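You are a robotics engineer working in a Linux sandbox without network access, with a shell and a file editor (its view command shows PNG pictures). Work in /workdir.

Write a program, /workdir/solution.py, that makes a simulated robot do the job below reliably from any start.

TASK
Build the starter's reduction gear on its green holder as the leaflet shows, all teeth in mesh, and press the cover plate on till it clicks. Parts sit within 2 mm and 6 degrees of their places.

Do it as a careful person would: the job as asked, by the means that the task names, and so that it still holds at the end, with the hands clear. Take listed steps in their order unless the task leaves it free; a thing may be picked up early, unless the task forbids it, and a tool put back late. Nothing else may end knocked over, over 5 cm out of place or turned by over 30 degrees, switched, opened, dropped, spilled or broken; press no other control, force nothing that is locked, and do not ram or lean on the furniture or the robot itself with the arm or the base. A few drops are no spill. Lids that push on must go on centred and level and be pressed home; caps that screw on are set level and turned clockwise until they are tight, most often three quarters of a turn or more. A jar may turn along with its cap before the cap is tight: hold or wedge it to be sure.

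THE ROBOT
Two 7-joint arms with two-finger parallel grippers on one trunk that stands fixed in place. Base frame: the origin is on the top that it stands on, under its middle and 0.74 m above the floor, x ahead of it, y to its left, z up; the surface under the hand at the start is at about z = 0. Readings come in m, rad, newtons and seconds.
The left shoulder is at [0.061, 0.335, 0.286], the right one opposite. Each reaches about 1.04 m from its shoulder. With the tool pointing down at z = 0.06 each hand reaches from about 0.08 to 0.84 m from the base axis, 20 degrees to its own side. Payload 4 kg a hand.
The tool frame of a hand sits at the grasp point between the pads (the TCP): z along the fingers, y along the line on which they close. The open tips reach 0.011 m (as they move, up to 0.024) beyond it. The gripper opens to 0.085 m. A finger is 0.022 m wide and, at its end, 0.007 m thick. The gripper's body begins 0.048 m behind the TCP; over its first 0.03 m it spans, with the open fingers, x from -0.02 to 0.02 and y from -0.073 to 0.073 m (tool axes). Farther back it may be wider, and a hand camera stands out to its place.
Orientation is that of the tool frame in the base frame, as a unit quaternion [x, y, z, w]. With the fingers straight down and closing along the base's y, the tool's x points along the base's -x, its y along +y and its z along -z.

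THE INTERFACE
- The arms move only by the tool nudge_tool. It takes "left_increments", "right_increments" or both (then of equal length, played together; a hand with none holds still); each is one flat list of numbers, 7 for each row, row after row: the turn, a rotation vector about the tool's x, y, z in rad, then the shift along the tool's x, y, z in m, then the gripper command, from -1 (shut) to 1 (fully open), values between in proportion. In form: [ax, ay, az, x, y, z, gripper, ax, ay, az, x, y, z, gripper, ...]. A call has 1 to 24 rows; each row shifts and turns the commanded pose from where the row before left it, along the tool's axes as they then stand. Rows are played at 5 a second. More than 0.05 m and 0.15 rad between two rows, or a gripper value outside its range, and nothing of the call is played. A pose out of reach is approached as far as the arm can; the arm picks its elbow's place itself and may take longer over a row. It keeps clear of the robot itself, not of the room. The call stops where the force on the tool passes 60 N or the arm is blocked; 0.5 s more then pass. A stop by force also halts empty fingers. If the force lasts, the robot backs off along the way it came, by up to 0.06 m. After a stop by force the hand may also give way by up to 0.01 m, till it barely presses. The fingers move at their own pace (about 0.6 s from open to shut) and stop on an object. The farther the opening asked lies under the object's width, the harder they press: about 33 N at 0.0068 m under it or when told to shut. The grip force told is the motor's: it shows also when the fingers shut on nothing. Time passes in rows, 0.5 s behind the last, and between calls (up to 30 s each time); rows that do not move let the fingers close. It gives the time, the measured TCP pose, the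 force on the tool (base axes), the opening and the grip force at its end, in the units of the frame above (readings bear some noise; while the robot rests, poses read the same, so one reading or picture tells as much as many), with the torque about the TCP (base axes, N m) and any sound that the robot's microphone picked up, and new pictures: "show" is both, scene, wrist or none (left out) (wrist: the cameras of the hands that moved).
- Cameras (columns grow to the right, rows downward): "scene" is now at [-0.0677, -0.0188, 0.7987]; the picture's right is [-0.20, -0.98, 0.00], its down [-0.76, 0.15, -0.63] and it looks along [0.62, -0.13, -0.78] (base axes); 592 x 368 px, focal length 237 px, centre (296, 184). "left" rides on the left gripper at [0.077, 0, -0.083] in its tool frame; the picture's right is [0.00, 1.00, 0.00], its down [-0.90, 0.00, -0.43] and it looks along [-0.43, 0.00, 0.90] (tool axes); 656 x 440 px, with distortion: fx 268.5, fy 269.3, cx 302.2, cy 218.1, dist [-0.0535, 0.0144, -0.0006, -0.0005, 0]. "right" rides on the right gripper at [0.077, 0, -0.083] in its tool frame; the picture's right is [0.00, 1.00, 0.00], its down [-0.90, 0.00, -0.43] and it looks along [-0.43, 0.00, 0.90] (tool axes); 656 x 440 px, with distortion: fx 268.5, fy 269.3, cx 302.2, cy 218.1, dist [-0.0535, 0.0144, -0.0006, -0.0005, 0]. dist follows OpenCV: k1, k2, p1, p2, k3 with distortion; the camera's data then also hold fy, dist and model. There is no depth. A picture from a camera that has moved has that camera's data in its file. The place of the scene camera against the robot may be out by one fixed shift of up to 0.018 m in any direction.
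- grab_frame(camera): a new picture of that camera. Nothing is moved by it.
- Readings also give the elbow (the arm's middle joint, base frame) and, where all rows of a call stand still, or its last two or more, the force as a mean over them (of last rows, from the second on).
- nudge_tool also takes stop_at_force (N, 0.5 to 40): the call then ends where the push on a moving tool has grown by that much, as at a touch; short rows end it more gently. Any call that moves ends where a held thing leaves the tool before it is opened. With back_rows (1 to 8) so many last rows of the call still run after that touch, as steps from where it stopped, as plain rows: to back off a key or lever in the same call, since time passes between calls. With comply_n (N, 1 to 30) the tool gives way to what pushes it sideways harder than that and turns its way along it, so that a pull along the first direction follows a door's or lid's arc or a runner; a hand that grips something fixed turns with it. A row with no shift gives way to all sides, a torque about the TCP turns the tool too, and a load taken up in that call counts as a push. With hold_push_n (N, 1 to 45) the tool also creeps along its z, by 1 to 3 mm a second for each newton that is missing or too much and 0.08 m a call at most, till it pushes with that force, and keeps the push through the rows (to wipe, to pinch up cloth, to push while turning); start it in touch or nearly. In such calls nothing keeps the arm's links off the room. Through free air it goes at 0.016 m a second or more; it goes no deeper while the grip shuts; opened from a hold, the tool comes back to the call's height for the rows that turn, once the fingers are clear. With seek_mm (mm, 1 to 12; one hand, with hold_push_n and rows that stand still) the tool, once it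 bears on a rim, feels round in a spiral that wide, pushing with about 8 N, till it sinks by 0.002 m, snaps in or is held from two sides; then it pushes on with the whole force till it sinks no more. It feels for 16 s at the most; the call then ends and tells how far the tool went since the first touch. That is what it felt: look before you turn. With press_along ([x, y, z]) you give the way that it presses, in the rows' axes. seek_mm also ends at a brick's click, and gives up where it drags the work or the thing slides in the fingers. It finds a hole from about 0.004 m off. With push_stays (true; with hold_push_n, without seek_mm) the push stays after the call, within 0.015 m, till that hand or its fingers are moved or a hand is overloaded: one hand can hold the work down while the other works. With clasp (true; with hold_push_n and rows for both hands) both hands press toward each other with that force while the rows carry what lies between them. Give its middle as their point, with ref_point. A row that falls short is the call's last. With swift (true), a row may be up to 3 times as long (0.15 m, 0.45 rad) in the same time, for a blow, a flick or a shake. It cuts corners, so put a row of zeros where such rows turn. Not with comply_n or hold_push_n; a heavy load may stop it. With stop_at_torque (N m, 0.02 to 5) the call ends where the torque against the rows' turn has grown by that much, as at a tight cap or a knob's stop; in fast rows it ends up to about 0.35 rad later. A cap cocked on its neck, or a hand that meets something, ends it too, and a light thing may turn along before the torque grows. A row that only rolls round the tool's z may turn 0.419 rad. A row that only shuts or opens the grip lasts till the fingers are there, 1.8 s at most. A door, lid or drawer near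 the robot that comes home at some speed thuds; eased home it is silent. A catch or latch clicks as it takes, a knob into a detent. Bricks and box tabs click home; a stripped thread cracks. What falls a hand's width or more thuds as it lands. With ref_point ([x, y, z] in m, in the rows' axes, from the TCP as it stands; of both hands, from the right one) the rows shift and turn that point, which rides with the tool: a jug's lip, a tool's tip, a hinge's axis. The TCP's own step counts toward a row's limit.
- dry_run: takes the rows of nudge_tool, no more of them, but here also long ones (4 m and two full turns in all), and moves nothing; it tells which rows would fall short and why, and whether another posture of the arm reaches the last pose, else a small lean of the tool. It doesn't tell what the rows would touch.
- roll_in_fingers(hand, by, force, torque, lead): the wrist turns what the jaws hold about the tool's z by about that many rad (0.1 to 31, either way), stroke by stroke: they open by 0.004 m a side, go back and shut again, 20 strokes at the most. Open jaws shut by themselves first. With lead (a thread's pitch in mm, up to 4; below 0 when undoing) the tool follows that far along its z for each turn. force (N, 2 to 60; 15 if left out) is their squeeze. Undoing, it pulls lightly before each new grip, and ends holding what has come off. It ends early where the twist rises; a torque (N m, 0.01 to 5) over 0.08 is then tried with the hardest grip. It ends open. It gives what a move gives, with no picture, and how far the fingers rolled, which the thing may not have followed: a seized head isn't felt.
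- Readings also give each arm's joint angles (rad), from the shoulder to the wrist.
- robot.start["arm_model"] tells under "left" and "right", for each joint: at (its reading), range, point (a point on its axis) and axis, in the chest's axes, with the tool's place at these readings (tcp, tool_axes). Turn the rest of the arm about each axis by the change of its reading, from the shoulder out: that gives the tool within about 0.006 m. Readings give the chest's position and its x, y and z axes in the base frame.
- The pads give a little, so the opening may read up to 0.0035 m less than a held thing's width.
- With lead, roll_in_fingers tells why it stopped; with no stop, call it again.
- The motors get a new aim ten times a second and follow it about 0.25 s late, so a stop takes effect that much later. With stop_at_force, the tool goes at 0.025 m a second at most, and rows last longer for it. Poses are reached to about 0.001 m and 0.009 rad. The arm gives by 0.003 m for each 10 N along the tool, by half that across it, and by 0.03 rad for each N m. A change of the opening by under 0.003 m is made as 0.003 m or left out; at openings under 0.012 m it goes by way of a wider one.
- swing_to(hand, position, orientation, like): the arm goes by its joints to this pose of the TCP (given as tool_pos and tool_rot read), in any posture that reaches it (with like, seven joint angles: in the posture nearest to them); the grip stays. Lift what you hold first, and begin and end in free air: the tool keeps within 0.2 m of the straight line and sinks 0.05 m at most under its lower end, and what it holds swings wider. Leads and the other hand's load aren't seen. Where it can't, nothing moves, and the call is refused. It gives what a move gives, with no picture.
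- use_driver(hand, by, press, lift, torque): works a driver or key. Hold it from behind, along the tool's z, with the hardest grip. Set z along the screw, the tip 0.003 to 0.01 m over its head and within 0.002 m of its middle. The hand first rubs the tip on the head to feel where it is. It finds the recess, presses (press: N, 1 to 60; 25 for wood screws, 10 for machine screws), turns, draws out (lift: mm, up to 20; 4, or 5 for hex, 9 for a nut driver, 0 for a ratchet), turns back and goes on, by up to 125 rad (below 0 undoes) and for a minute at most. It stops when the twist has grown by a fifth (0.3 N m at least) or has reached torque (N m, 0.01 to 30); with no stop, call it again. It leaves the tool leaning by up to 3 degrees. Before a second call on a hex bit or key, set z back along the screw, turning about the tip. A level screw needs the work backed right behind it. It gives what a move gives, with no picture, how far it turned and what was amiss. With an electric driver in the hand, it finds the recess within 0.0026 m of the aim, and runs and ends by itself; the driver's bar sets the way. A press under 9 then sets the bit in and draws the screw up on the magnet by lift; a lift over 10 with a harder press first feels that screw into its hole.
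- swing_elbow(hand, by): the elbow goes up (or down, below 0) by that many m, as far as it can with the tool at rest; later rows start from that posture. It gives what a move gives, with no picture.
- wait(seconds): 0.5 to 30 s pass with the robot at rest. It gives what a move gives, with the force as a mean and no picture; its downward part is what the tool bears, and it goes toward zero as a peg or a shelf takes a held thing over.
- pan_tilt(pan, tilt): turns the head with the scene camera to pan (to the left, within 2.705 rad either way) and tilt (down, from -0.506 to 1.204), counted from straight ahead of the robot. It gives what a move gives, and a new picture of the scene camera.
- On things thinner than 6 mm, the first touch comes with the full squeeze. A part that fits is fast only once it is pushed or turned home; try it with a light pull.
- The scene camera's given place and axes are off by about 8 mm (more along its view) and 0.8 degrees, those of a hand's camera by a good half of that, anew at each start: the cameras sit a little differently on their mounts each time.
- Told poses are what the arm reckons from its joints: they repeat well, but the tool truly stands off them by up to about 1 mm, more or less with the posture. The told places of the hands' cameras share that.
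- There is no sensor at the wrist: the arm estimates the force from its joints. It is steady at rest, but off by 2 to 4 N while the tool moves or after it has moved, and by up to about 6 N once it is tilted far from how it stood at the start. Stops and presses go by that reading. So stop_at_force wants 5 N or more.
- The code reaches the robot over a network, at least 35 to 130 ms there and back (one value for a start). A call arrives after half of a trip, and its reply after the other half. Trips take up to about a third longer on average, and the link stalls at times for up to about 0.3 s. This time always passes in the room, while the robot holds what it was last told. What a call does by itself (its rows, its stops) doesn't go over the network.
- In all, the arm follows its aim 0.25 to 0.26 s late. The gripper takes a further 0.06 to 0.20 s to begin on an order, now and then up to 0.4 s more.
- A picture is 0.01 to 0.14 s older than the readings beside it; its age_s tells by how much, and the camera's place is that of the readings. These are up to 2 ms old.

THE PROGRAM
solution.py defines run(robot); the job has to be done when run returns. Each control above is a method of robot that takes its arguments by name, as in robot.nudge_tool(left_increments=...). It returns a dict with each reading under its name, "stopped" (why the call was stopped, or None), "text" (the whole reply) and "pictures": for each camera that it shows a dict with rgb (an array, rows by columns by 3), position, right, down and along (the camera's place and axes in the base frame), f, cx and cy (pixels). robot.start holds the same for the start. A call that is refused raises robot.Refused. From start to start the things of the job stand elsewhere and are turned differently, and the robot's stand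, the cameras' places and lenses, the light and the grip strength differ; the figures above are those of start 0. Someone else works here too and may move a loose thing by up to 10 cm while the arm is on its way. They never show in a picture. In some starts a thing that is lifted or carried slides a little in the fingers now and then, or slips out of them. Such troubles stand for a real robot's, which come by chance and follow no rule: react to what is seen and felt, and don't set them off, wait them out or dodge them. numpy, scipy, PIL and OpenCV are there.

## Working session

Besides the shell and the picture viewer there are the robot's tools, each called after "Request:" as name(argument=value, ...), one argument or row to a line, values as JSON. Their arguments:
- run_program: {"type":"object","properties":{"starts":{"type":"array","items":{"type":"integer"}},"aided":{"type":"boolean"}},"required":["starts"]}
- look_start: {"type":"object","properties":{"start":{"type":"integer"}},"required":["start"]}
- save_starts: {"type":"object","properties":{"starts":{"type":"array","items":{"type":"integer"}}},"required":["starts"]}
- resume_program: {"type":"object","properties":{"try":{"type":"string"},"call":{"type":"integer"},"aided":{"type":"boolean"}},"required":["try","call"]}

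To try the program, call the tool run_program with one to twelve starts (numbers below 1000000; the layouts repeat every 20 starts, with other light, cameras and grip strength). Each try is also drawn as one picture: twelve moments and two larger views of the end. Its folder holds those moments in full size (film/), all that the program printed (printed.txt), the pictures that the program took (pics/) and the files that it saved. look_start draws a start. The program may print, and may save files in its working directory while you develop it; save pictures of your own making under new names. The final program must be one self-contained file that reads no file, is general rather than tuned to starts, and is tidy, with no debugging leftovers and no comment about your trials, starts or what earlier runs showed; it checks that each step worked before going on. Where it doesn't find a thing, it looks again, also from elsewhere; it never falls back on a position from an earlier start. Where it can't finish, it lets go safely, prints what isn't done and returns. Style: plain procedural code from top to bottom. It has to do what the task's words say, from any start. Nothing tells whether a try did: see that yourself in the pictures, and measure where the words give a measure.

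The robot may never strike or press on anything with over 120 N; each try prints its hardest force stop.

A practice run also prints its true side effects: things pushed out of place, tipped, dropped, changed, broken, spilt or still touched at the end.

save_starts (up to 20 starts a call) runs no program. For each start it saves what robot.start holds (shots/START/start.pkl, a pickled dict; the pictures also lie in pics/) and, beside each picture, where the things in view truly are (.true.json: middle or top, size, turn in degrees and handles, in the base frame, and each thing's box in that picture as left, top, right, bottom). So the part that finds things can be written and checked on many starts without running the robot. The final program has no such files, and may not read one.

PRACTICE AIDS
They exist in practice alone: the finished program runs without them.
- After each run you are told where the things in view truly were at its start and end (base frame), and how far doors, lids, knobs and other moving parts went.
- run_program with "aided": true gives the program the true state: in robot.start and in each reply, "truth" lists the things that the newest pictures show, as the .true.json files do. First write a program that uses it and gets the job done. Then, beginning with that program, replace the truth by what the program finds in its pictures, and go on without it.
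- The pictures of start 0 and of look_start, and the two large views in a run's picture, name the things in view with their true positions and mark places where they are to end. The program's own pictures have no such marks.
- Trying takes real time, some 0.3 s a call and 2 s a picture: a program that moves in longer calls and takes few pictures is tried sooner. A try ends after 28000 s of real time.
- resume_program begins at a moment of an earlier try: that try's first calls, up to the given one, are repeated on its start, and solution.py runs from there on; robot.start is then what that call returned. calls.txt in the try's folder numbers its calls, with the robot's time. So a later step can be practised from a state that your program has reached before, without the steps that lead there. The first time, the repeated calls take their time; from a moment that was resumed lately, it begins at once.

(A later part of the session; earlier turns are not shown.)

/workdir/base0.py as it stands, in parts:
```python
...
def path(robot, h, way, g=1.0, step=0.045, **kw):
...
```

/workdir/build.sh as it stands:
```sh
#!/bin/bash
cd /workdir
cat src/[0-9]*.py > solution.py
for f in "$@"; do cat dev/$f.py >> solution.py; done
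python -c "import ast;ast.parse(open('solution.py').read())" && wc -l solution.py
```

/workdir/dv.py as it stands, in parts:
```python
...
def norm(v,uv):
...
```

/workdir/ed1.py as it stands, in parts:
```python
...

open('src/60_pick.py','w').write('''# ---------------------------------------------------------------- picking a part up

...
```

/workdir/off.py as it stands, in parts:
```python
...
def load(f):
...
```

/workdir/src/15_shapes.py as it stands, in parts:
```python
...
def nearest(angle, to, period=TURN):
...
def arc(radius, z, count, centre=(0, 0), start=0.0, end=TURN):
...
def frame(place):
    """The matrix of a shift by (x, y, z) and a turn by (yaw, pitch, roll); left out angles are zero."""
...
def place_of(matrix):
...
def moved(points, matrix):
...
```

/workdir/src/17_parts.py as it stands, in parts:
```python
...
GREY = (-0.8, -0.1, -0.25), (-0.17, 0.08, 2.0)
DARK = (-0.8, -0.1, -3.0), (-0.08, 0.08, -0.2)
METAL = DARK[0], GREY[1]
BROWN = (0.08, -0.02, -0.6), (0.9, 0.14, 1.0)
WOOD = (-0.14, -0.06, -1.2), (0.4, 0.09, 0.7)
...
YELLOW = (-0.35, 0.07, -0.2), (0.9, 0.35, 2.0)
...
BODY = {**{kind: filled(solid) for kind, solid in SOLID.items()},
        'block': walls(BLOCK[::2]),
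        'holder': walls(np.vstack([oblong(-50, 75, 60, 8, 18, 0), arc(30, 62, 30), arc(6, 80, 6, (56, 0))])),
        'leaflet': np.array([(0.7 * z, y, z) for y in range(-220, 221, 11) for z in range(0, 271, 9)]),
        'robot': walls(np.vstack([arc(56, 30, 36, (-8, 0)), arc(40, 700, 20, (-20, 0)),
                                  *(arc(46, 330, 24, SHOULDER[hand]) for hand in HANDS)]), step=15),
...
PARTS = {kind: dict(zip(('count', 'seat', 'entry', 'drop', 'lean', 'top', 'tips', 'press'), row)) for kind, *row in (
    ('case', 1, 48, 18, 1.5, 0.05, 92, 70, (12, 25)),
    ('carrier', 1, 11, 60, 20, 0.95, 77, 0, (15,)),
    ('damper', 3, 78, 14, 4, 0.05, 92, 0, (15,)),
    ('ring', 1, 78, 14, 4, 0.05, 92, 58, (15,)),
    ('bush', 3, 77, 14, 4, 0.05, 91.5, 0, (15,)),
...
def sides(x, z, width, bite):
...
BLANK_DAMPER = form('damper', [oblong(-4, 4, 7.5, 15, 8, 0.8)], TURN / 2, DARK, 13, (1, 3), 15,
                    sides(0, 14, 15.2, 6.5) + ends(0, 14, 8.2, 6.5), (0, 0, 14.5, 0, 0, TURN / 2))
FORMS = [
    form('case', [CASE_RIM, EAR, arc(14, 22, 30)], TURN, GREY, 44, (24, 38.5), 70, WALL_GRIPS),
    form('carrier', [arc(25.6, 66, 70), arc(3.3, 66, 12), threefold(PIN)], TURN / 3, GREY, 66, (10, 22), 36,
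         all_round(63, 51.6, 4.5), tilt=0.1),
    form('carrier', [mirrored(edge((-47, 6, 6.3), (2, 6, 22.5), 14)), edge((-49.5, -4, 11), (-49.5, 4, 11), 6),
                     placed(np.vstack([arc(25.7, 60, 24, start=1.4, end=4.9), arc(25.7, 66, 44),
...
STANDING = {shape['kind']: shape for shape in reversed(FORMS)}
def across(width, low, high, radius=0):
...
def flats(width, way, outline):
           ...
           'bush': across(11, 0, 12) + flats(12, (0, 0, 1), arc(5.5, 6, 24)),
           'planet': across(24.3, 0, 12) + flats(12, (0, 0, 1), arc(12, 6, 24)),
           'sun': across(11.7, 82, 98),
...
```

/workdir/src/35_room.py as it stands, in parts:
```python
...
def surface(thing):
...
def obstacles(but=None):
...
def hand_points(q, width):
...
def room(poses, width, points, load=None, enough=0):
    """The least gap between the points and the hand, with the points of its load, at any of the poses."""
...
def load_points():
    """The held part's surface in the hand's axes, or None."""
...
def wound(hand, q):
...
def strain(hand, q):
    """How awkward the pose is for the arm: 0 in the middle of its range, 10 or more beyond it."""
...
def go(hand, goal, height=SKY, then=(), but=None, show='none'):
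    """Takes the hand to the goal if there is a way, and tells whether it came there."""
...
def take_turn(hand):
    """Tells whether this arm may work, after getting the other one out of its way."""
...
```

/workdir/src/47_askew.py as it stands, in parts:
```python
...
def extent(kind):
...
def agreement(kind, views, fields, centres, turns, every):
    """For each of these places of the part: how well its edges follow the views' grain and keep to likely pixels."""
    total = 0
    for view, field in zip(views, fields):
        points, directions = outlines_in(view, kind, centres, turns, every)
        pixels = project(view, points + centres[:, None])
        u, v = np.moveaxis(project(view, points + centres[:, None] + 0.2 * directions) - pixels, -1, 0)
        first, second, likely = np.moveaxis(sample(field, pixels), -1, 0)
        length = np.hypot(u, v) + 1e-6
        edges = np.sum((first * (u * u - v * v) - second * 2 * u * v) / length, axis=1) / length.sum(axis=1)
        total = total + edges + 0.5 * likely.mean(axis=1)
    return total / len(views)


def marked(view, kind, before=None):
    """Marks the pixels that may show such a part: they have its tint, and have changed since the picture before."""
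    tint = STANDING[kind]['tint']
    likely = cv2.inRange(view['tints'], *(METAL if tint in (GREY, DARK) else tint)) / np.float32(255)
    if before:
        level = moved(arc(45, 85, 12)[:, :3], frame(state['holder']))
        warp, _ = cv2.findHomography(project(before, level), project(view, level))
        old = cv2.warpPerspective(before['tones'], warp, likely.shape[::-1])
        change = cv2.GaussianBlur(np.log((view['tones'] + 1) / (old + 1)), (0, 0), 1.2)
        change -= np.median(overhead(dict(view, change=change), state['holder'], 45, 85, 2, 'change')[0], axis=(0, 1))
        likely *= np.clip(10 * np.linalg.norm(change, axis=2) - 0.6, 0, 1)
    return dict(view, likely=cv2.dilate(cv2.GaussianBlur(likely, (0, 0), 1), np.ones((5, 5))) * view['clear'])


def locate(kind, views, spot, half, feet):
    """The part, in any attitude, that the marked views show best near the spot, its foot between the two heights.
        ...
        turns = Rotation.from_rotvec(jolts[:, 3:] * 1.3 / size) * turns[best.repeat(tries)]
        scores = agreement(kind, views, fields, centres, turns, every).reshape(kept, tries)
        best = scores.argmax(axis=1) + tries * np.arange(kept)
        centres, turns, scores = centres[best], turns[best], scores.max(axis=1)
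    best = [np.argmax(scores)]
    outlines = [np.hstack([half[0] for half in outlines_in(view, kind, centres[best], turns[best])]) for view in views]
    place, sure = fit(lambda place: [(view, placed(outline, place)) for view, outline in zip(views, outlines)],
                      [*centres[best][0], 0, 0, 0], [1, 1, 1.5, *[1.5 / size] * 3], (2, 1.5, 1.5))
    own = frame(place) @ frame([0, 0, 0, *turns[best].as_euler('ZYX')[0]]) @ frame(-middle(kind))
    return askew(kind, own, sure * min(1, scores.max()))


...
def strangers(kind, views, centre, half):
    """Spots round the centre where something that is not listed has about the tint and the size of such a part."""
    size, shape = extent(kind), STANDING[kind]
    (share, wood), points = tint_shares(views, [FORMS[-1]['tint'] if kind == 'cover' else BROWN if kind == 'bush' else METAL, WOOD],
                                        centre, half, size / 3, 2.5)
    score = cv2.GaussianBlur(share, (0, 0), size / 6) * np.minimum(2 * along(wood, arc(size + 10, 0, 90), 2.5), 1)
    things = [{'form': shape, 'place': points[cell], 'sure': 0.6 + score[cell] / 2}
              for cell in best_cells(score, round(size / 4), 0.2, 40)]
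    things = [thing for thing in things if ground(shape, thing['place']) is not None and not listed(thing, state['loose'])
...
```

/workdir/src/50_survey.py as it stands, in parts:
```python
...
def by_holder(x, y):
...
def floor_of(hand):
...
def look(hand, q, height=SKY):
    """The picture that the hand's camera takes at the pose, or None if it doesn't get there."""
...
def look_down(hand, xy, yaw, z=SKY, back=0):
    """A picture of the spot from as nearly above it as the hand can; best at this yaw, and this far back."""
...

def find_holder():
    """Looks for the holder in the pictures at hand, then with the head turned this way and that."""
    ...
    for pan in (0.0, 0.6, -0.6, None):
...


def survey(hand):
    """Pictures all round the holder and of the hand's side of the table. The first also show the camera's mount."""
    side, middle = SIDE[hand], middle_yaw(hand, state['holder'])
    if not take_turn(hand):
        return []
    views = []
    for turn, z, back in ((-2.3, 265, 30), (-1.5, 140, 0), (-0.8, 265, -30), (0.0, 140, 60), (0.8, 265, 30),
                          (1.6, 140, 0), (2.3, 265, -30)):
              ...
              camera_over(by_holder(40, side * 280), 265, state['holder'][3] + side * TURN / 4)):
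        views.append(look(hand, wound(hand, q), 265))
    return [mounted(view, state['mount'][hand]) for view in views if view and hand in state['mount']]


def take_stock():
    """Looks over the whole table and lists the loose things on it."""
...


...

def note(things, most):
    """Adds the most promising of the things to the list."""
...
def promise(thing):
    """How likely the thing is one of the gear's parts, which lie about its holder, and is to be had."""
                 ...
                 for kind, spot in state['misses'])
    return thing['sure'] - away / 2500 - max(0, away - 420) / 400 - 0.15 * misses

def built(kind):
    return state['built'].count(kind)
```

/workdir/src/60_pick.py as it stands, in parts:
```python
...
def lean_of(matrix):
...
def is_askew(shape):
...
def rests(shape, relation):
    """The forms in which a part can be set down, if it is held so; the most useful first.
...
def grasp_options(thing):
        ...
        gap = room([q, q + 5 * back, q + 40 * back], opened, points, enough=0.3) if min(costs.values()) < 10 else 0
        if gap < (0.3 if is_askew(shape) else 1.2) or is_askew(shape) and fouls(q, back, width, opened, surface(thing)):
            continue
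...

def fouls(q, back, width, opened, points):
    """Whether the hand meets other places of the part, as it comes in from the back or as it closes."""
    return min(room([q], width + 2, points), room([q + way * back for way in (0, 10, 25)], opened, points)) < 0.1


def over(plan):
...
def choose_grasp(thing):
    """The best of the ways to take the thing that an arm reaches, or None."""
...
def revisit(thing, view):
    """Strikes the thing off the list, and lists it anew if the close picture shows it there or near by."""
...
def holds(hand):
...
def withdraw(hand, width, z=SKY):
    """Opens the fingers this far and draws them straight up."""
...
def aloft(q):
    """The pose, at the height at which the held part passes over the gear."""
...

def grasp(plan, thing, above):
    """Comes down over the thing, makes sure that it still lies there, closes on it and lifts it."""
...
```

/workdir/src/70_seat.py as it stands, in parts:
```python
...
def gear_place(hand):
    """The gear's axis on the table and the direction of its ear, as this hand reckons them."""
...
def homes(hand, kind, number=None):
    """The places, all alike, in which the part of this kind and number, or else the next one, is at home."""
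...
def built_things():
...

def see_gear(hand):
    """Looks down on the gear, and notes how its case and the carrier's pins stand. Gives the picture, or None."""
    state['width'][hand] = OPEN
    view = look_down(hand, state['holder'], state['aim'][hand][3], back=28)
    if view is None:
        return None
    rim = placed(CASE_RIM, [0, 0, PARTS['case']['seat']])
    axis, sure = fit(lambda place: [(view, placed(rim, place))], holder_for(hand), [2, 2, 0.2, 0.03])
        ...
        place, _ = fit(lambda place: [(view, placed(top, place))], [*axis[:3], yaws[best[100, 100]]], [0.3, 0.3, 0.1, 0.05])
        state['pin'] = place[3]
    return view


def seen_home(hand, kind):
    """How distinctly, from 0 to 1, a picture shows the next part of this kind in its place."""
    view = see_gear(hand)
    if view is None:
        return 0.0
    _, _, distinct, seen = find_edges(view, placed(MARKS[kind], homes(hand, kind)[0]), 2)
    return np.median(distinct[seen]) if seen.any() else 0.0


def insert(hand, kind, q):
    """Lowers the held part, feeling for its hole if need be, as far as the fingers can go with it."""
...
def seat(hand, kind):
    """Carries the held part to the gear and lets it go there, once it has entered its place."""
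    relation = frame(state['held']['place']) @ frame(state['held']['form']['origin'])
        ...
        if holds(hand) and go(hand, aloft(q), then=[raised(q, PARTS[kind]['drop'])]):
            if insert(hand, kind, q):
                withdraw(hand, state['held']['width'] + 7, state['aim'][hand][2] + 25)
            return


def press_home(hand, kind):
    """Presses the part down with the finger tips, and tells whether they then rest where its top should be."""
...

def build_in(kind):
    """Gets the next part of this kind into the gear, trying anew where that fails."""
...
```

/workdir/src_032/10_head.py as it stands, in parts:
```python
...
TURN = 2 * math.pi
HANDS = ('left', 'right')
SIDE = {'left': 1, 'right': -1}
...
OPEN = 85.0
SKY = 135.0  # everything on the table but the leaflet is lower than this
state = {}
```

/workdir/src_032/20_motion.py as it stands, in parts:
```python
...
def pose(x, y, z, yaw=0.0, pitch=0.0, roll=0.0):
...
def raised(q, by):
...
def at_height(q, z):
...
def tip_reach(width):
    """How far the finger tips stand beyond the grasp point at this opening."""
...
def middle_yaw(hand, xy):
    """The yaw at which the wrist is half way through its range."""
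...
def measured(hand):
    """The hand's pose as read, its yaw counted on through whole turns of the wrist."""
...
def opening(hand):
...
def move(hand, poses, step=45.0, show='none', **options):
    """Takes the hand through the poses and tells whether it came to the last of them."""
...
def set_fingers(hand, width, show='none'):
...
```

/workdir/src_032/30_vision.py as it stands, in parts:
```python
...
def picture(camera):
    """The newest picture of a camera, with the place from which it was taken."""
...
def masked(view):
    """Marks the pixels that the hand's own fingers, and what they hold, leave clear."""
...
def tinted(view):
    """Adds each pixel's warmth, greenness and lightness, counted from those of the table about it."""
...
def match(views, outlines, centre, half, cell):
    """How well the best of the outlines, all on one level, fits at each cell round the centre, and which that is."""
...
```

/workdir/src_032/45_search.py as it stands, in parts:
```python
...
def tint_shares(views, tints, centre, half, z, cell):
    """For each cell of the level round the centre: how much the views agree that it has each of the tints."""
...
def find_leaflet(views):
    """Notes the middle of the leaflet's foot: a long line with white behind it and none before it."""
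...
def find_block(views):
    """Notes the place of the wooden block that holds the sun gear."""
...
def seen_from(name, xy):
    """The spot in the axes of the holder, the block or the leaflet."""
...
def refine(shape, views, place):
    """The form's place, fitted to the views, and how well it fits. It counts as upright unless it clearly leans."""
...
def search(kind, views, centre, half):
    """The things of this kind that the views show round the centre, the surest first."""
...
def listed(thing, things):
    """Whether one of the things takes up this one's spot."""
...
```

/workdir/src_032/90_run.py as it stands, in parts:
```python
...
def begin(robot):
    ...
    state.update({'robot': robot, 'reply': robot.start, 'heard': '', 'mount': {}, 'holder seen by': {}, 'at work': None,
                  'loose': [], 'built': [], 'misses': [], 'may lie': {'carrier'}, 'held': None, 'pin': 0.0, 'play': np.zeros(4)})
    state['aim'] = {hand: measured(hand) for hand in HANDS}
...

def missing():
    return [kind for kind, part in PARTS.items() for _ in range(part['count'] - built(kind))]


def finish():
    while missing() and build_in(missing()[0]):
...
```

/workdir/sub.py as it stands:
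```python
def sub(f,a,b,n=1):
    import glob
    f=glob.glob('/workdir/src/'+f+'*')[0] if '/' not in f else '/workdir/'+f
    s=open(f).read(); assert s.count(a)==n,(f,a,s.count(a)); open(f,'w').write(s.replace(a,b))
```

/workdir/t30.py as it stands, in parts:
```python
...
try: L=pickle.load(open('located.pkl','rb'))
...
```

View /workdir/pics/s.png

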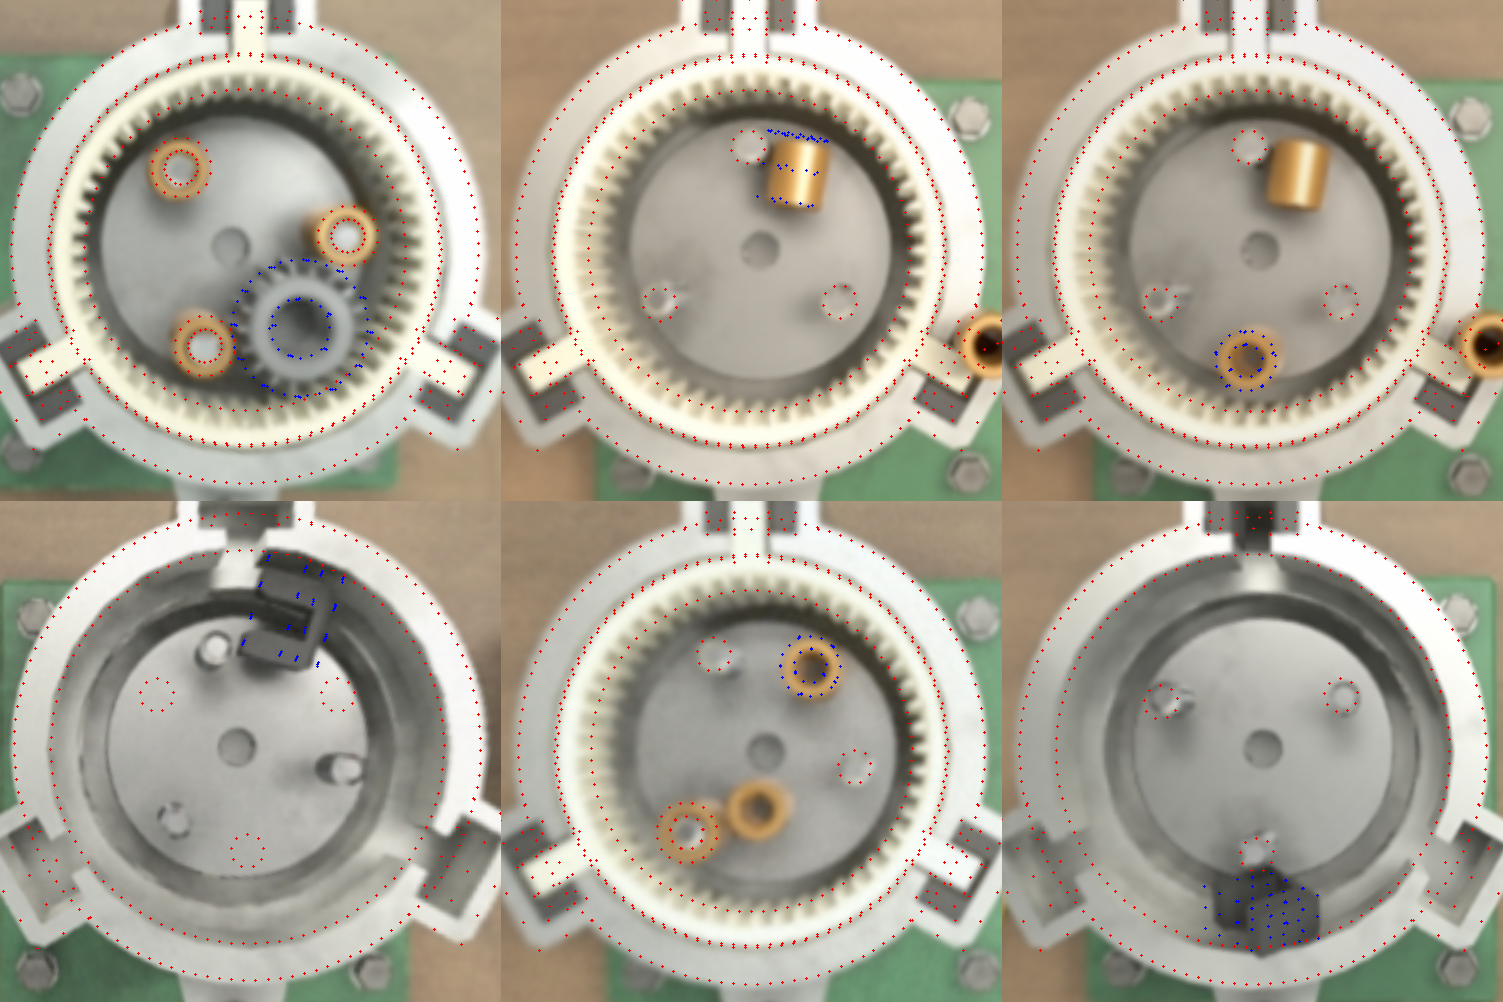

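```bash
cd /workdir && cat > ed4.py <<'E'
from sub import sub
sub('17',"'planet': across(24.3, 0, 12) + flats(12, (0, 0, 1), arc(12, 6, 24)),","'planet': across(24.3, 0, 12) + across(7.6, 0, 12, 8.5) + flats(12, (0, 0, 1), arc(12, 6, 24)),")
# locate: keep off the parts that are built in
sub('47',"""    total = 0
    for view, field in zip(views, fields):""","""    total = 0
    for thing in (thing for thing in built_things() if thing['form']['kind'] == kind):
        total = total - 9 * (np.linalg.norm(centres - thing['place'][:3] - middle(kind), axis=1) < 6)
    for view, field in zip(views, fields):""")
sub('47',"""    tint = STANDING[kind]['tint']
    likely = cv2.inRange(view['tints'], *(METAL if tint in (GREY, DARK) else tint)) / np.float32(255)""",
"""    likely = cv2.inRange(view['tints'], *any_side(kind)) / np.float32(255)""")
sub('47',"""def marked(view""",'''def any_side(kind):
    """The part's tint, lit or in shade."""
    return {'bush': BROWN, 'cover': YELLOW}.get(kind, METAL)


def marked(view''')
sub('47',"""tint_shares(views, [FORMS[-1]['tint'] if kind == 'cover' else BROWN if kind == 'bush' else METAL, WOOD],
                                        centre, half, size / 3, 2.5)""","""tint_shares(views, [any_side(kind), WOOD], centre, half, size / 3, 2.5)""")
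sub('47',"""    own = frame(place) @ frame([0, 0, 0, *turns[best].as_euler('ZYX')[0]]) @ frame(-middle(kind))
""","""    own = frame(place) @ frame([0, 0, 0, *turns[best].as_euler('ZYX')[0]]) @ frame(-middle(kind))
    own[2, 3] += 0.7  # rounded edges make a part look smaller, and so lower, than it is
""")
# survey
sub('50','''def find_holder():''','''def look_round(hand, spot, z):
    """Pictures of the spot from three sides."""
    state['width'][hand] = OPEN
    yaw = state['aim'][hand][3]
    aside = yaw + math.copysign(1.6, middle_yaw(hand, spot) - yaw)
    views = [look_down(hand, spot, yaw, z, 28), look_down(hand, spot, yaw, z, 75), look_down(hand, spot, aside, z, 55)]
    return [view for view in views if view]


def find_holder():''')
sub('50','''def survey(hand):
    """Pictures all round the holder and of the hand's side of the table. The first also show the camera's mount."""
    side, middle = SIDE[hand], middle_yaw(hand, state['holder'])
    if not take_turn(hand):
        return []
    views = []
''','''def survey(hand, wide):
    """Pictures all round the holder and of the hand's side of the table. The first also show the camera's mount."""
    side, middle, views = SIDE[hand], middle_yaw(hand, state['holder']), []
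    if not take_turn(hand):
        return []
    state['width'][hand] = OPEN
''')
sub('50','''        views.append(look(hand, wound(hand, q), 265))
''','''        views.append(look(hand, wound(hand, q), 265))
    for x, y in ((30, 480), (30, 680), (-200, 680)) if wide else ():
        views.append(look_down(hand, by_holder(x, side * y), state['aim'][hand][3], 300))
''')
s=open('src/50_survey.py').read()
a,b=s.index('def take_stock'),s.index('def note(')
s=s[:a]+'''def take_stock(wide=False):
    """Looks over the table and lists the loose things on it."""
    views = [view for hand in sorted(HANDS, key=lambda hand: hand != state['at work']) for view in survey(hand, wide)]
    if not views:
        return
    find_leaflet(views)
    find_block(views)
    state['loose'], centre, half = [], by_holder(-80, 0), 800 if wide else 500
    for kind in sorted(dict.fromkeys(missing()), key=lambda kind: PARTS[kind]['count'] + (kind == 'damper')):
        note(search(kind, views, centre, half), missing().count(kind) + 1)
    state['suspects'] = strangers(missing()[0], views, centre, half)


def look_about(kind, spot):
    """Lists the things of this kind that two high pictures show round the spot."""
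    hand = state['at work']
    state['width'][hand] = OPEN
    state['may lie'].add(kind)
    views = [look_down(hand, spot, middle_yaw(hand, spot) + turn, 240, 40) for turn in (-TURN / 4, TURN / 4)]
    views = [view for view in views if view]
    if views:
        note(search(kind, views, spot, 260), 2)
        state['suspects'] = strangers(kind, views, spot, 260)


'''+s[b:]
open('src/50_survey.py','w').write(s)
sub('50',"max(0, away - 420) / 400","np.clip((away - 420) / 400, 0, 0.2)")
sub('50',"""    return state['built'].count(kind)
""","""    return state['built'].count(kind)


def missing():
    return [kind for kind, part in PARTS.items() for _ in range(part['count'] - built(kind))]
""")
# picking
sub('60',"or is_askew(shape) and fouls(q, back, width, opened, surface(thing)):","or is_askew(shape) and fouls(q, back, width, opened, thing, points):")
sub('60','''def fouls(q, back, width, opened, points):
    """Whether the hand meets other places of the part, as it comes in from the back or as it closes."""
    return min(room([q], width + 2, points), room([q + way * back for way in (0, 10, 25)], opened, points)) < 0.1
''','''def fouls(q, back, width, opened, thing, others):
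    """Whether the hand meets the thing as it comes in from the back, or anything but the grip as it closes."""
    return min(room([q + way * back for way in (0, 10, 25)], opened, surface(thing)),
               room([q], width + 2, np.vstack([surface(thing), others]))) < 0.1
''')
s=open('src/60_pick.py').read()
s=s[:s.index('def grasp(plan')]+'''def still_there(plan, thing, above):
    """Checks the thing's place in a picture from close above it. Gives the pose in which to close on it, or None."""
    shape, q, close = thing['form'], plan['pose'], picture(plan['hand'])
    relation = np.linalg.inv(frame(thing['place'])) @ frame(q)
    place, sure = refine(shape, [close], thing['place'])
    if sure < 0.4 or np.abs(place_of(frame(place) @ relation) - q)[:2].max() > 3:
        return None
    thing['place'], _ = refine(shape, [above, close], thing['place'])
    target = place_of(frame(thing['place']) @ relation)
    return np.r_[target[:3], nearest(target[3], q[3]), target[4:]]


def grasp(plan, thing, above=None):
    """Comes down over the thing, closes on it and lifts it. Tells whether it got hold of it."""
    hand, q = plan['hand'], None
    state['width'][hand] = plan['open']
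    if (go(hand, over(plan), then=[plan['pose']], but=thing)
            and move(hand, [plan['hover']], step=15, show='wrist', stop_at_force=12)):
        q = still_there(plan, thing, above) if above else plan['pose']
    if q is not None:
        move(hand, [q + plan['hover'] - plan['pose'], q], step=5, stop_at_force=9)
    if q is not None and measured(hand)[2] < q[2] + 2.5:
        set_fingers(hand, max(0.0, plan['width'] - 8))
        miss = place_of(np.linalg.inv(frame(measured(hand))) @ frame(q))
        place = place_of(frame(miss * pose(1, 0, 1, 0, 1, 0)) @ np.linalg.inv(frame(q)) @ frame(thing['place']))
        if abs(opening(hand) - plan['width']) < (2 if above else 3.5):
            state['held'] = {'form': thing['form'], 'width': opening(hand), 'place': place}
            state['loose'] = [other for other in state['loose'] if other is not thing]
            if move(hand, [raised(q, 8)], step=4):
                move(hand, [aloft(q)], step=25)
            return True
    withdraw(hand, plan['open'])
    return False


def fetch(thing):
    """Takes a close look at the thing and lifts it. Gives the way in which it was taken, or None."""
    kind, plan = thing['form']['kind'], choose_grasp(thing)
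    for _ in range(3):
        hand = state['at work']
        state['width'][hand] = OPEN
        above = look_down(hand, thing['place'], (plan['pose'] if plan else state['aim'][hand])[3])
        expected, thing = thing['place'], revisit(thing, above)
        if thing is None:
            state['misses'].append((kind, expected))
            return look_about(kind, expected)
        plan = choose_grasp(thing)
        if plan and plan['hand'] == hand and np.linalg.norm(thing['place'][:2] - expected[:2]) < 25:
            if grasp(plan, thing, above):
                return plan
    state['misses'].append((kind, thing['place']))
    state['suspects'].insert(0, thing['place'])
    thing['sure'] = 0.0
    return None


def put_down(hand):
    """Sets the held part on a free patch of the table, standing if the hand can lean so far.

    Tells whether the part stayed in the fingers till then and is listed in its new place.
    """
    held, points, floor, options = state['held'], obstacles(), floor_of(hand), []
    move(hand, [aloft(state['aim'][hand])], step=25)
    spots = [by_holder(x, y) for x in range(-190, 101, 35) for y in range(-280, 281, 35)]
    gaps = [np.linalg.norm(points[points[:, 2] < SKY, :2] - xy, axis=1).min() for xy in spots]
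    size = extent(held['form']['kind'])
    for rank, shape, relation in rests(held['form'], frame(held['place'])):
        q = place_of(np.linalg.inv(relation))
        foot = moved(load_points(), frame(q))[:, 2].min()
        fall = max(0, foot + 2.5 - hand_points(q, held['width'] + 12)[:, 2].min())
        for (xy, gap), yaw in itertools.product(zip(spots, gaps), np.arange(0, TURN, TURN / 8)):
            goal = wound(hand, place_of(frame([*xy, floor - foot + fall, yaw]) @ frame(q)))
            cost = strain(hand, goal) + strain(hand, wound(hand, pose(*xy, 30))) + max(0, size + 80 - gap) / 30
            cost += 5 * rank + max(0, fall - 8) + 0.2 * abs(goal[3] - state['aim'][hand][3])
            options += [(cost, goal, shape, pose(*xy, floor, yaw))] if gap > size + 25 else []
    for _, q, shape, place in sorted(options, key=lambda option: option[0])[:60]:
        if holds(hand) and room([q], held['width'] + 12, points) > 3 and go(hand, raised(q, 30), aloft(q)[2], then=[q]):
            break
    else:
        q, shape = raised(state['aim'][hand], floor - moved(load_points(), frame(state['aim'][hand]))[:, 2].min()), None
    if holds(hand) and move(hand, [raised(q, 6)], step=10, stop_at_force=9):
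        move(hand, [raised(q, -1)], step=2, stop_at_force=6)
    known = bool(shape) and holds(hand)
    state['loose'] += [{'form': shape, 'place': place, 'sure': 1.0}] if known else []
    set_fingers(hand, min(held['width'] + 12, OPEN))
    state['held'] = None
    move(hand, [state['aim'][hand] + pose(*(frame(state['aim'][hand])[:3, 2] * (10 + 1.5 * size)))], step=12)
    withdraw(hand, state['width'][hand])
    return known


def set_right(thing):
    """Takes up a part that lies askew and sets it on the table. Tells whether there was a way to try."""
    plan = choose_grasp(thing)
    if plan and grasp(plan, thing):
        put_down(plan['hand'])
        look_about(thing['form']['kind'], state['aim'][plan['hand']])
    state['misses'].append((None, thing['place']))
    return plan is not None


def investigate(kind, spot):
    """Looks closely at a spot on the table where such a part may lie askew, and sets it right."""
    hand, floor = HANDS[int(spot[1] < 0)], state['holder'][2]
    views = [marked(view, kind) for view in look_round(hand, spot, SKY + 15)] if take_turn(hand) else []
    rise = 63 if 'block' in state and (np.abs(seen_from('block', spot)) < (65, 30)).all() else 0
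    thing = locate(kind, views, spot, extent(kind) / 2 + 10, (floor + rise, floor + rise + 4)) if len(views) > 1 else None
    if thing and thing['sure'] > 0.45:
        state['loose'] = [other for other in state['loose'] if other['sure'] > 0.7 and other['form']['kind'] != kind
                          or not listed(other, [thing])]
        set_right(thing)
    else:
        state['misses'].append((kind, spot))


'''
open('src/60_pick.py','w').write(s)
# the gear
sub('70','''def see_gear(hand):
    """Looks down on the gear, and notes how its case and the carrier's pins stand. Gives the picture, or None."""
    state['width'][hand] = OPEN
    view = look_down(hand, state['holder'], state['aim'][hand][3], back=28)
    if view is None:
        return None
    rim =''','''def note_gear(view):
    """Notes how the case and the carrier's pins stand in a picture from above."""
    hand = view['camera']
    rim =''')
sub('70',"""        state['pin'] = place[3]
    return view
""","""        state['pin'] = place[3]
""")
sub('70','''    """How distinctly, from 0 to 1, a picture shows the next part of this kind in its place."""
    view = see_gear(hand)
    if view is None:
        return 0.0
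''','''    """How distinctly, from 0 to 1, a picture shows the next part of this kind in its place."""
    state['width'][hand] = OPEN
    view = look_down(hand, state['holder'], state['aim'][hand][3], back=28)
    if view is None:
        return 0.0
    note_gear(view)
''')
sub('70',"""            if insert(hand, kind, q):
                withdraw(hand, state['held']['width'] + 7, state['aim'][hand][2] + 25)
            return
""","""            if not insert(hand, kind, q):
                return False
            withdraw(hand, state['held']['width'] + 7, state['aim'][hand][2] + 25)
            return True
    return False
""")
sub('70',"and lets it go there, once it has entered its place.","and lets it go once it has entered its place. Tells whether it did.")
s=open('src/70_seat.py').read()
s=s[:s.index('def build_in')]+'''def coax(hand, thing):
    """Sets the shut fingers on a part that they can't get round, and drags it toward the middle of the gear."""
    points, others, options = surface(thing), obstacles(), []
    top = np.average(points, axis=0, weights=np.exp(points[:, 2]))
    way = pose(*(gear_place(hand)[:2] - thing['place'][:2]), 0)
    way *= min(1, 18 / np.linalg.norm(way))
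    for turn, lean, x, y in itertools.product(np.arange(-2, 2, 0.2), (-0.6, -0.3, 0, 0.3, 0.6), (-7, 0, 7), (-4, 0, 4)):
        tip = frame([*top, middle_yaw(hand, top) + turn, lean]) @ frame([-11 * np.sign(lean) or x, y, tip_reach(0)])
        q = wound(hand, place_of(tip))
        gap = room([raised(q, -2) + share * way for share in (0, 0.3, 0.6, 1)], 0, others, enough=0.1)
        options.append((min(gap, 3) - strain(hand, q) - abs(lean) - abs(x) / 20 - abs(y) / 10, q))
    q = max(options, key=lambda option: option[0])[1]
    state['width'][hand] = 0.0
    if go(hand, at_height(q, SKY + 10), then=[q]) and move(hand, [raised(q, 5)], step=5, stop_at_force=9):
        move(hand, [raised(q, -2)], step=1, stop_at_force=6)
        move(hand, [state['aim'][hand] + way], step=1.5, stop_at_force=14)
    withdraw(hand, 0.0)


def clear_gear(kind, before, pressed):
    """Gets a part that has gone astray out of the gear, going by what has changed since the pictures before.

    Tells whether the part has fallen into its place instead, and is home.
    """
    hand = before[0]['camera']
    for _ in range(6):
        state['width'][hand] = OPEN
        views = [look(hand, old['tool']) for old in before] if take_turn(hand) else []
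        views = [marked(view, kind, old) for view, old in zip(views, before) if view]
        if len(views) < 2:
            return False
        note_gear(views[0])
        stray = locate(kind, views, state['holder'], 48, (min(70, PARTS[kind]['seat'] + BODY[kind][:, 2].min()), 93))
        if stray['sure'] < 0.3:
            return False
        own = frame(stray['place']) @ frame(stray['form']['origin'])
        if not pressed and lean_of(own) < 0.3 and np.linalg.norm(stray['place'][:2] - homes(hand, kind)[0][:2]) < 3:
            pressed = True
            if press_home(hand, kind) and seen_home(hand, kind) > 0.5:
                return True
        elif not set_right(stray):
            coax(state['at work'], stray)
    return False


def build_in(kind):
    """Gets the next part of this kind into the gear, trying anew where that fails. Tells whether it is home."""
    before, surveys = look_round(state['at work'], state['holder'], SKY + extent(kind)), 0
    for _ in range(16):
        things = [thing for thing in state['loose'] if thing['form']['kind'] == kind and promise(thing) > 0.3]
        if things:
            plan = fetch(max(things, key=promise))
        elif state['suspects']:
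            plan = investigate(kind, state['suspects'].pop(0))
        elif surveys < 3:
            state['may lie'].add(kind)
            plan, surveys = take_stock(wide=surveys > 0), surveys + 1
        else:
            return False
        if plan is None:
            continue
        hand = plan['hand']
        seated = not plan['detour'] and seat(hand, kind)
        if seated and press_home(hand, kind) and seen_home(hand, kind) > 0.5:
            return True
        if holds(hand) and put_down(hand):
            continue
        last_seen = state['aim'][hand]
        withdraw(hand, plan['open'])
        if before and np.linalg.norm(last_seen[:2] - state['holder'][:2]) < 140 and clear_gear(kind, before, seated):
            return True
        look_about(kind, last_seen)
    return False


'''
open('src/70_seat.py','w').write(s)
sub('90','''def missing():
    return [kind for kind, part in PARTS.items() for _ in range(part['count'] - built(kind))]


''','')
sub('90',"""        pass
""","""        state['built'].append(missing()[0])
        state['suspects'] = []
""")
sub('90',"'misses': [],","'misses': [], 'suspects': [],")
E
python ed4.py && cat > dev/log.py <<'E'


import pickle,time,sys,traceback
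np.set_printoptions(suppress=True,precision=2,linewidth=200)
LOG=open('log.txt','w'); VIEWS=[]; CALLS=[0]; LAST=['']; T0=time.time()
def log(*a): print(f"[{CALLS[0]} {state['reply'].get('time',0):.0f}s]",*a,file=LOG,flush=True)
def fmt(q): return '('+' '.join(f'{x:.1f}' for x in q[:3])+' | '+' '.join(f'{x:.3f}' for x in q[3:])+')'
class Counted:
    def __init__(s,r): s.r=r; s.start=r.start; s.Refused=r.Refused
    def __getattr__(s,n):
        f=getattr(s.r,n)
        def g(**k):
            CALLS[0]+=1
            r=f(**k)
            if n in('swing_elbow','swing_to'): print(CALLS[0],'ELBOW',n,k['hand'],np.array(state['reply'][k['hand']+'_joint angles']),np.array(r[k['hand']+'_joint angles']),r['stopped'],file=JL,flush=True)
            if n=='dry_run' and 'every row is in reach' not in r['text']:
                t=r['text'].replace('\n',' '); t=t[t.find('(row')+1:][:40]
                if t!=LAST[0]: log('DRY',r['text'][:170].replace('\n',' '))
                LAST[0]=t
            return r
        return g
def wrap(name,after):
    f=globals()[name]
    def g(*a,**k):
        r=f(*a,**k); after(r,*a,**k); return r
    globals()[name]=g
JL=open('joints.txt','w')
def a_play(r,hand,path,**o):
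    m=measured(hand); e=m-path[-1]; rp=state['reply']
    print(CALLS[0],hand[0],sys._getframe(3).f_code.co_name,fmt(m),np.array(rp[hand+'_joint angles']),np.array(rp[hand+'_elbow']),file=JL,flush=True)
    if r or o.get('hold_push_n') or o.get('stop_at_force') or np.abs(e)[:3].max()>2.5 or np.abs(e)[3:].max()>0.03:
        log('  ',sys._getframe(2).f_code.co_name,sys._getframe(3).f_code.co_name,hand[0],fmt(m),'e',fmt(e),'F',rp[hand+'_ft_force'],'w %.1f'%opening(hand),{k:v for k,v in o.items() if k not in('show','press_along')},(r or '')[11:90],rp.get('heard',''))
    elif rp.get('heard'): log('  HEARD',rp['heard'])
wrap('play',a_play)
def ix(f): return ([g is f for g in FORMS]+[True]).index(True) if 'outline' in f else f
def a_picture(v,c):
    if c=='scene': return
    v['truth']=state['reply'].get('truth'); v['n']=CALLS[0]
    d={k:x for k,x in v.items() if k not in('tones','tints','clear','past_fingers','rgb')}
    d.update(png=cv2.imencode('.png',v['rgb'])[1],who=[sys._getframe(i).f_code.co_name for i in range(2,6)],held=state.get('held') and (ix(state['held']['form']),state['held']['place']),built=len(state['built']))
    VIEWS.append(d)
wrap('picture',a_picture)
def name(t): return t['form']['kind']+('-askew' if is_askew(t['form']) else '' if t['form'] is STANDING[t['form']['kind']] else '-blank' if t['form'] is BLANK_DAMPER else '-lying')
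def snap():
    d={k:v for k,v in state.items() if k not in('robot','reply','loose','held')}
    d.update(loose=[dict(t,form=ix(t['form'])) for t in state['loose']],held=state['held'] and dict(state['held'],form=ix(state['held']['form'])),calls=CALLS[0])
    pickle.dump(d,open(f'state{CALLS[0]:04d}.pkl','wb'))
def brief(ts): return ' '.join(f"{name(t)}({t['place'][0]:.0f},{t['place'][1]:.0f}){t['sure']:.2f}" for t in ts)
def sus(): return ' suspects '+' '.join(f'({p[0]:.0f},{p[1]:.0f})' for p in state['suspects'])
def a_stock(r,wide=False):
    log('STOCK',wide,state['holder seen by'],state.get('block'),state['leaflet']); log('  ',brief(state['loose']),sus()); snap()
wrap('take_stock',a_stock)
wrap('revisit',lambda r,t,v:log(' revisit',name(t),fmt(t['place']),'->',r and (name(r),fmt(r['place']),round(r['sure'],2))))
wrap('choose_grasp',lambda r,t:log(' choose',name(t),r and (r['hand'],fmt(r['pose']),r['detour'],r['width'],round(r['open'],1),'deep %.1f'%(np.linalg.norm((r['hover']-r['pose'])[:3])-14))))
wrap('refine',lambda r,sh,V,p:sys._getframe(2).f_code.co_name=='still_there' and log('  refine',len(V),fmt(r[0]-p),round(r[1],2)))
wrap('grasp',lambda r,p,t,a=None:log(' grasp',r,'w %.1f'%opening(p['hand']),state['held'] and fmt(state['held']['place'])))
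wrap('note_gear',lambda r,v:log(' gear',state['play'],'pin %.3f'%state['pin']))
wrap('seen_home',lambda r,h,k:log(' seen',k,'%.2f'%r))
wrap('insert',lambda r,h,k,q:log(' insert',r,fmt(measured(h)-q)))
wrap('put_down',lambda r,h:log(' PUT DOWN',r))
wrap('look_about',lambda r,k,s:(log(' ABOUT',fmt(s),brief(t for t in state['loose'] if t['form']['kind']==k),sus()),snap()))
wrap('press_home',lambda r,h,k:log(' press',r,state['heard']))
KEY={'case':'gear case','carrier':'planet carrier','damper':'gear damper','ring':'ring gear','bush':'planet bush','planet':'planet gear','sun':'sun gear','cover':'cover plate'}
def truth_of(v,kind):
    t=v.get('truth') or []
    if isinstance(t,dict): t=[x for l in t.values() for x in (l['things'] if isinstance(l,dict) else l)]
    return [x for x in t if x['name']==KEY[kind]]
def a_locate(r,k,V,spot,*a):
    own=frame(r['place'])@frame(r['form']['origin']); c=moved(middle(k),own)
    log(' LOCATE',k,'%.2f'%r['sure'],c,'tilt %.0f'%math.degrees(lean_of(own)),'TRUE',[(x['centre'],x['tilt']) for x in truth_of(V[0],k) if np.hypot(*(np.array(x['centre'][:2])*1000-spot[:2]))<90])
wrap('locate',a_locate)
wrap('coax',lambda r,h,t:log(' COAXED'))
wrap('clear_gear',lambda r,*a:log(' CLEAR',r))
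_bi=build_in
def build_in(k):
    snap(); r=_bi(k); log('BUILT',k,r,'real %.0f'%(time.time()-T0)); return r
_run=run
def run(robot):
    try: _run(Counted(robot))
    except Exception: log(traceback.format_exc()); raise
    finally: pickle.dump(VIEWS,open('views.pkl','wb'))
E
cat > dev/resume.py <<'E'

def _unview(v):
    v=dict(v); v['rgb']=cv2.imdecode(v['png'],1)
    v['tones']=cv2.GaussianBlur(16*np.sqrt(v['rgb'].astype(np.float32)+8),(0,0),0.6)
    return tinted(masked(v))
def _resume(robot):
    path,*more=open('/workdir/resume.txt').read().split()
    d=pickle.load(open(path,'rb')); un=lambda t:dict(t,form=FORMS[t['form']] if isinstance(t['form'],int) else t['form'])
    begin(robot); CALLS[0]=d['calls']
    state.update(d); state.update(loose=[un(t) for t in d['loose']],built=[t if isinstance(t,str) else FORMS[t['form']]['kind'] for t in d['built']],held=d['held'] and un(d['held']))
    if more and more[0]=='about': look_about(missing()[0],np.array([float(more[1]),float(more[2])]))
    elif more:
        V={v['n']:v for v in pickle.load(open(path[:-13]+'views.pkl','rb'))}; kind=missing()[0]
        if clear_gear(kind,[_unview(V[int(n)]) for n in more],False): state['built'].append(kind)
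    finish()
_run=_resume
E
cat dev/stop.py; cat > rs.sh <<'E'
#!/bin/bash
# rs.sh RUN CALL "MORE" [hooks]: build for resuming; MORE = reference view numbers, or "about X Y"
echo $(ls /workdir/runs/$1/state$(printf %04d $2).pkl) $3 > /workdir/resume.txt && cat /workdir/resume.txt && shift 3 && /workdir/build.sh log resume "$@"
E
python - <<'E'
from lib import *
D=pickle.load(open('drops.pkl','rb'))
for i,d in enumerate(D): print(i,d['run'],d['kind'],d['n'],[v['n'] for v in d['ref']])
E
python t30.py 0
```

```text
_bi=build_in; _left=[int(open('/workdir/stop.txt').read())]
def build_in(kind):
    if not _left[0]: return False
    _left[0]-=1
    return _bi(kind)
0 031_start0 planet 344 [319, 321, 323]
1 031_start0 planet 371 [346, 348, 350]
2 031_start0 planet 398 [373, 375, 377]
3 031_start1 case 76 [50, 52, 54]
4 031_start10 bush 233 [208, 210, 212]
5 031_start10 bush 268 [235, 237, 239]
6 031_start10 bush 303 [270, 272, 274]
7 031_start11 damper 139 [113, 115, 117]
8 031_start11 damper 166 [141, 143, 145]
9 031_start11 damper 193 [168, 170, 172]
10 031_start13 planet 329 [303, 305, 307]
11 031_start13 planet 356 [331, 333, 335]
12 031_start15 bush 376 [351, 353, 355]
13 031_start15 bush 411 [378, 380, 382]
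14 031_start16 damper 163 [138, 140, 142]
15 031_start16 damper 190 [165, 167, 169]
16 031_start18 carrier 80 [51, 53, 55]
17 031_start18 carrier 120 [88, 90, 92]
18 031_start19 cover 410 [385, 387, 389]
19 031_start2 sun 461 [436, 438, 440]
20 031_start6 ring 211 [177, 179, 181]
21 031_start8 planet 461 [436, 438, 440]
0 planet 0.62 err [ 0.6 -0.5  0.7] tilt 4/0 r 17 z 83 grips 108 opts 0 17.5s
```

```bash
cd /workdir && sed -n 139,142p runs/031_start11/calls.txt | cut -c1-150; cat > rs.py <<'E'
# rs.py "RUN CALL [more]" ... : table of moments to resume from
import sys,re
out=[]
for a in sys.argv[1:]:
    run,call,*more=a.split(); t=None
    for l in open(f'/workdir/runs/{run}/calls.txt'):
        m=re.match(r'\D*(\d+)\D+([\d.]+)',l)
        if m and int(m.group(1))==int(call): t=float(m.group(2))
    out.append(f"{t} /workdir/runs/{run}/state{int(call):04d}.pkl {' '.join(more)}")
open('/workdir/resume.txt','w').write('\n'.join(out)); print('\n'.join(out))
E
python - <<'E'
from sub import sub
sub('dev/resume.py',"path,*more=open('/workdir/resume.txt').read().split()","_,path,*more=min((l.split() for l in open('/workdir/resume.txt')),key=lambda l:abs(float(l[0])-robot.start['time']))")
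E
python rs.py "031_start11 139 113 115 117" "031_start1 76 about 314 -175" "031_start18 120 about 166 -11"; echo 1 > stop.txt; ./build.sh log resume stop
```

```text
139 277.1 s nudge_tool
140 277.2 s dry_run
141 280.8 s nudge_tool
142 280.9 s dry_run
277.1 /workdir/runs/031_start11/state0139.pkl 113 115 117
166.8 /workdir/runs/031_start1/state0076.pkl about 314 -175
247.7 /workdir/runs/031_start18/state0120.pkl about 166 -11
1779 solution.py
```

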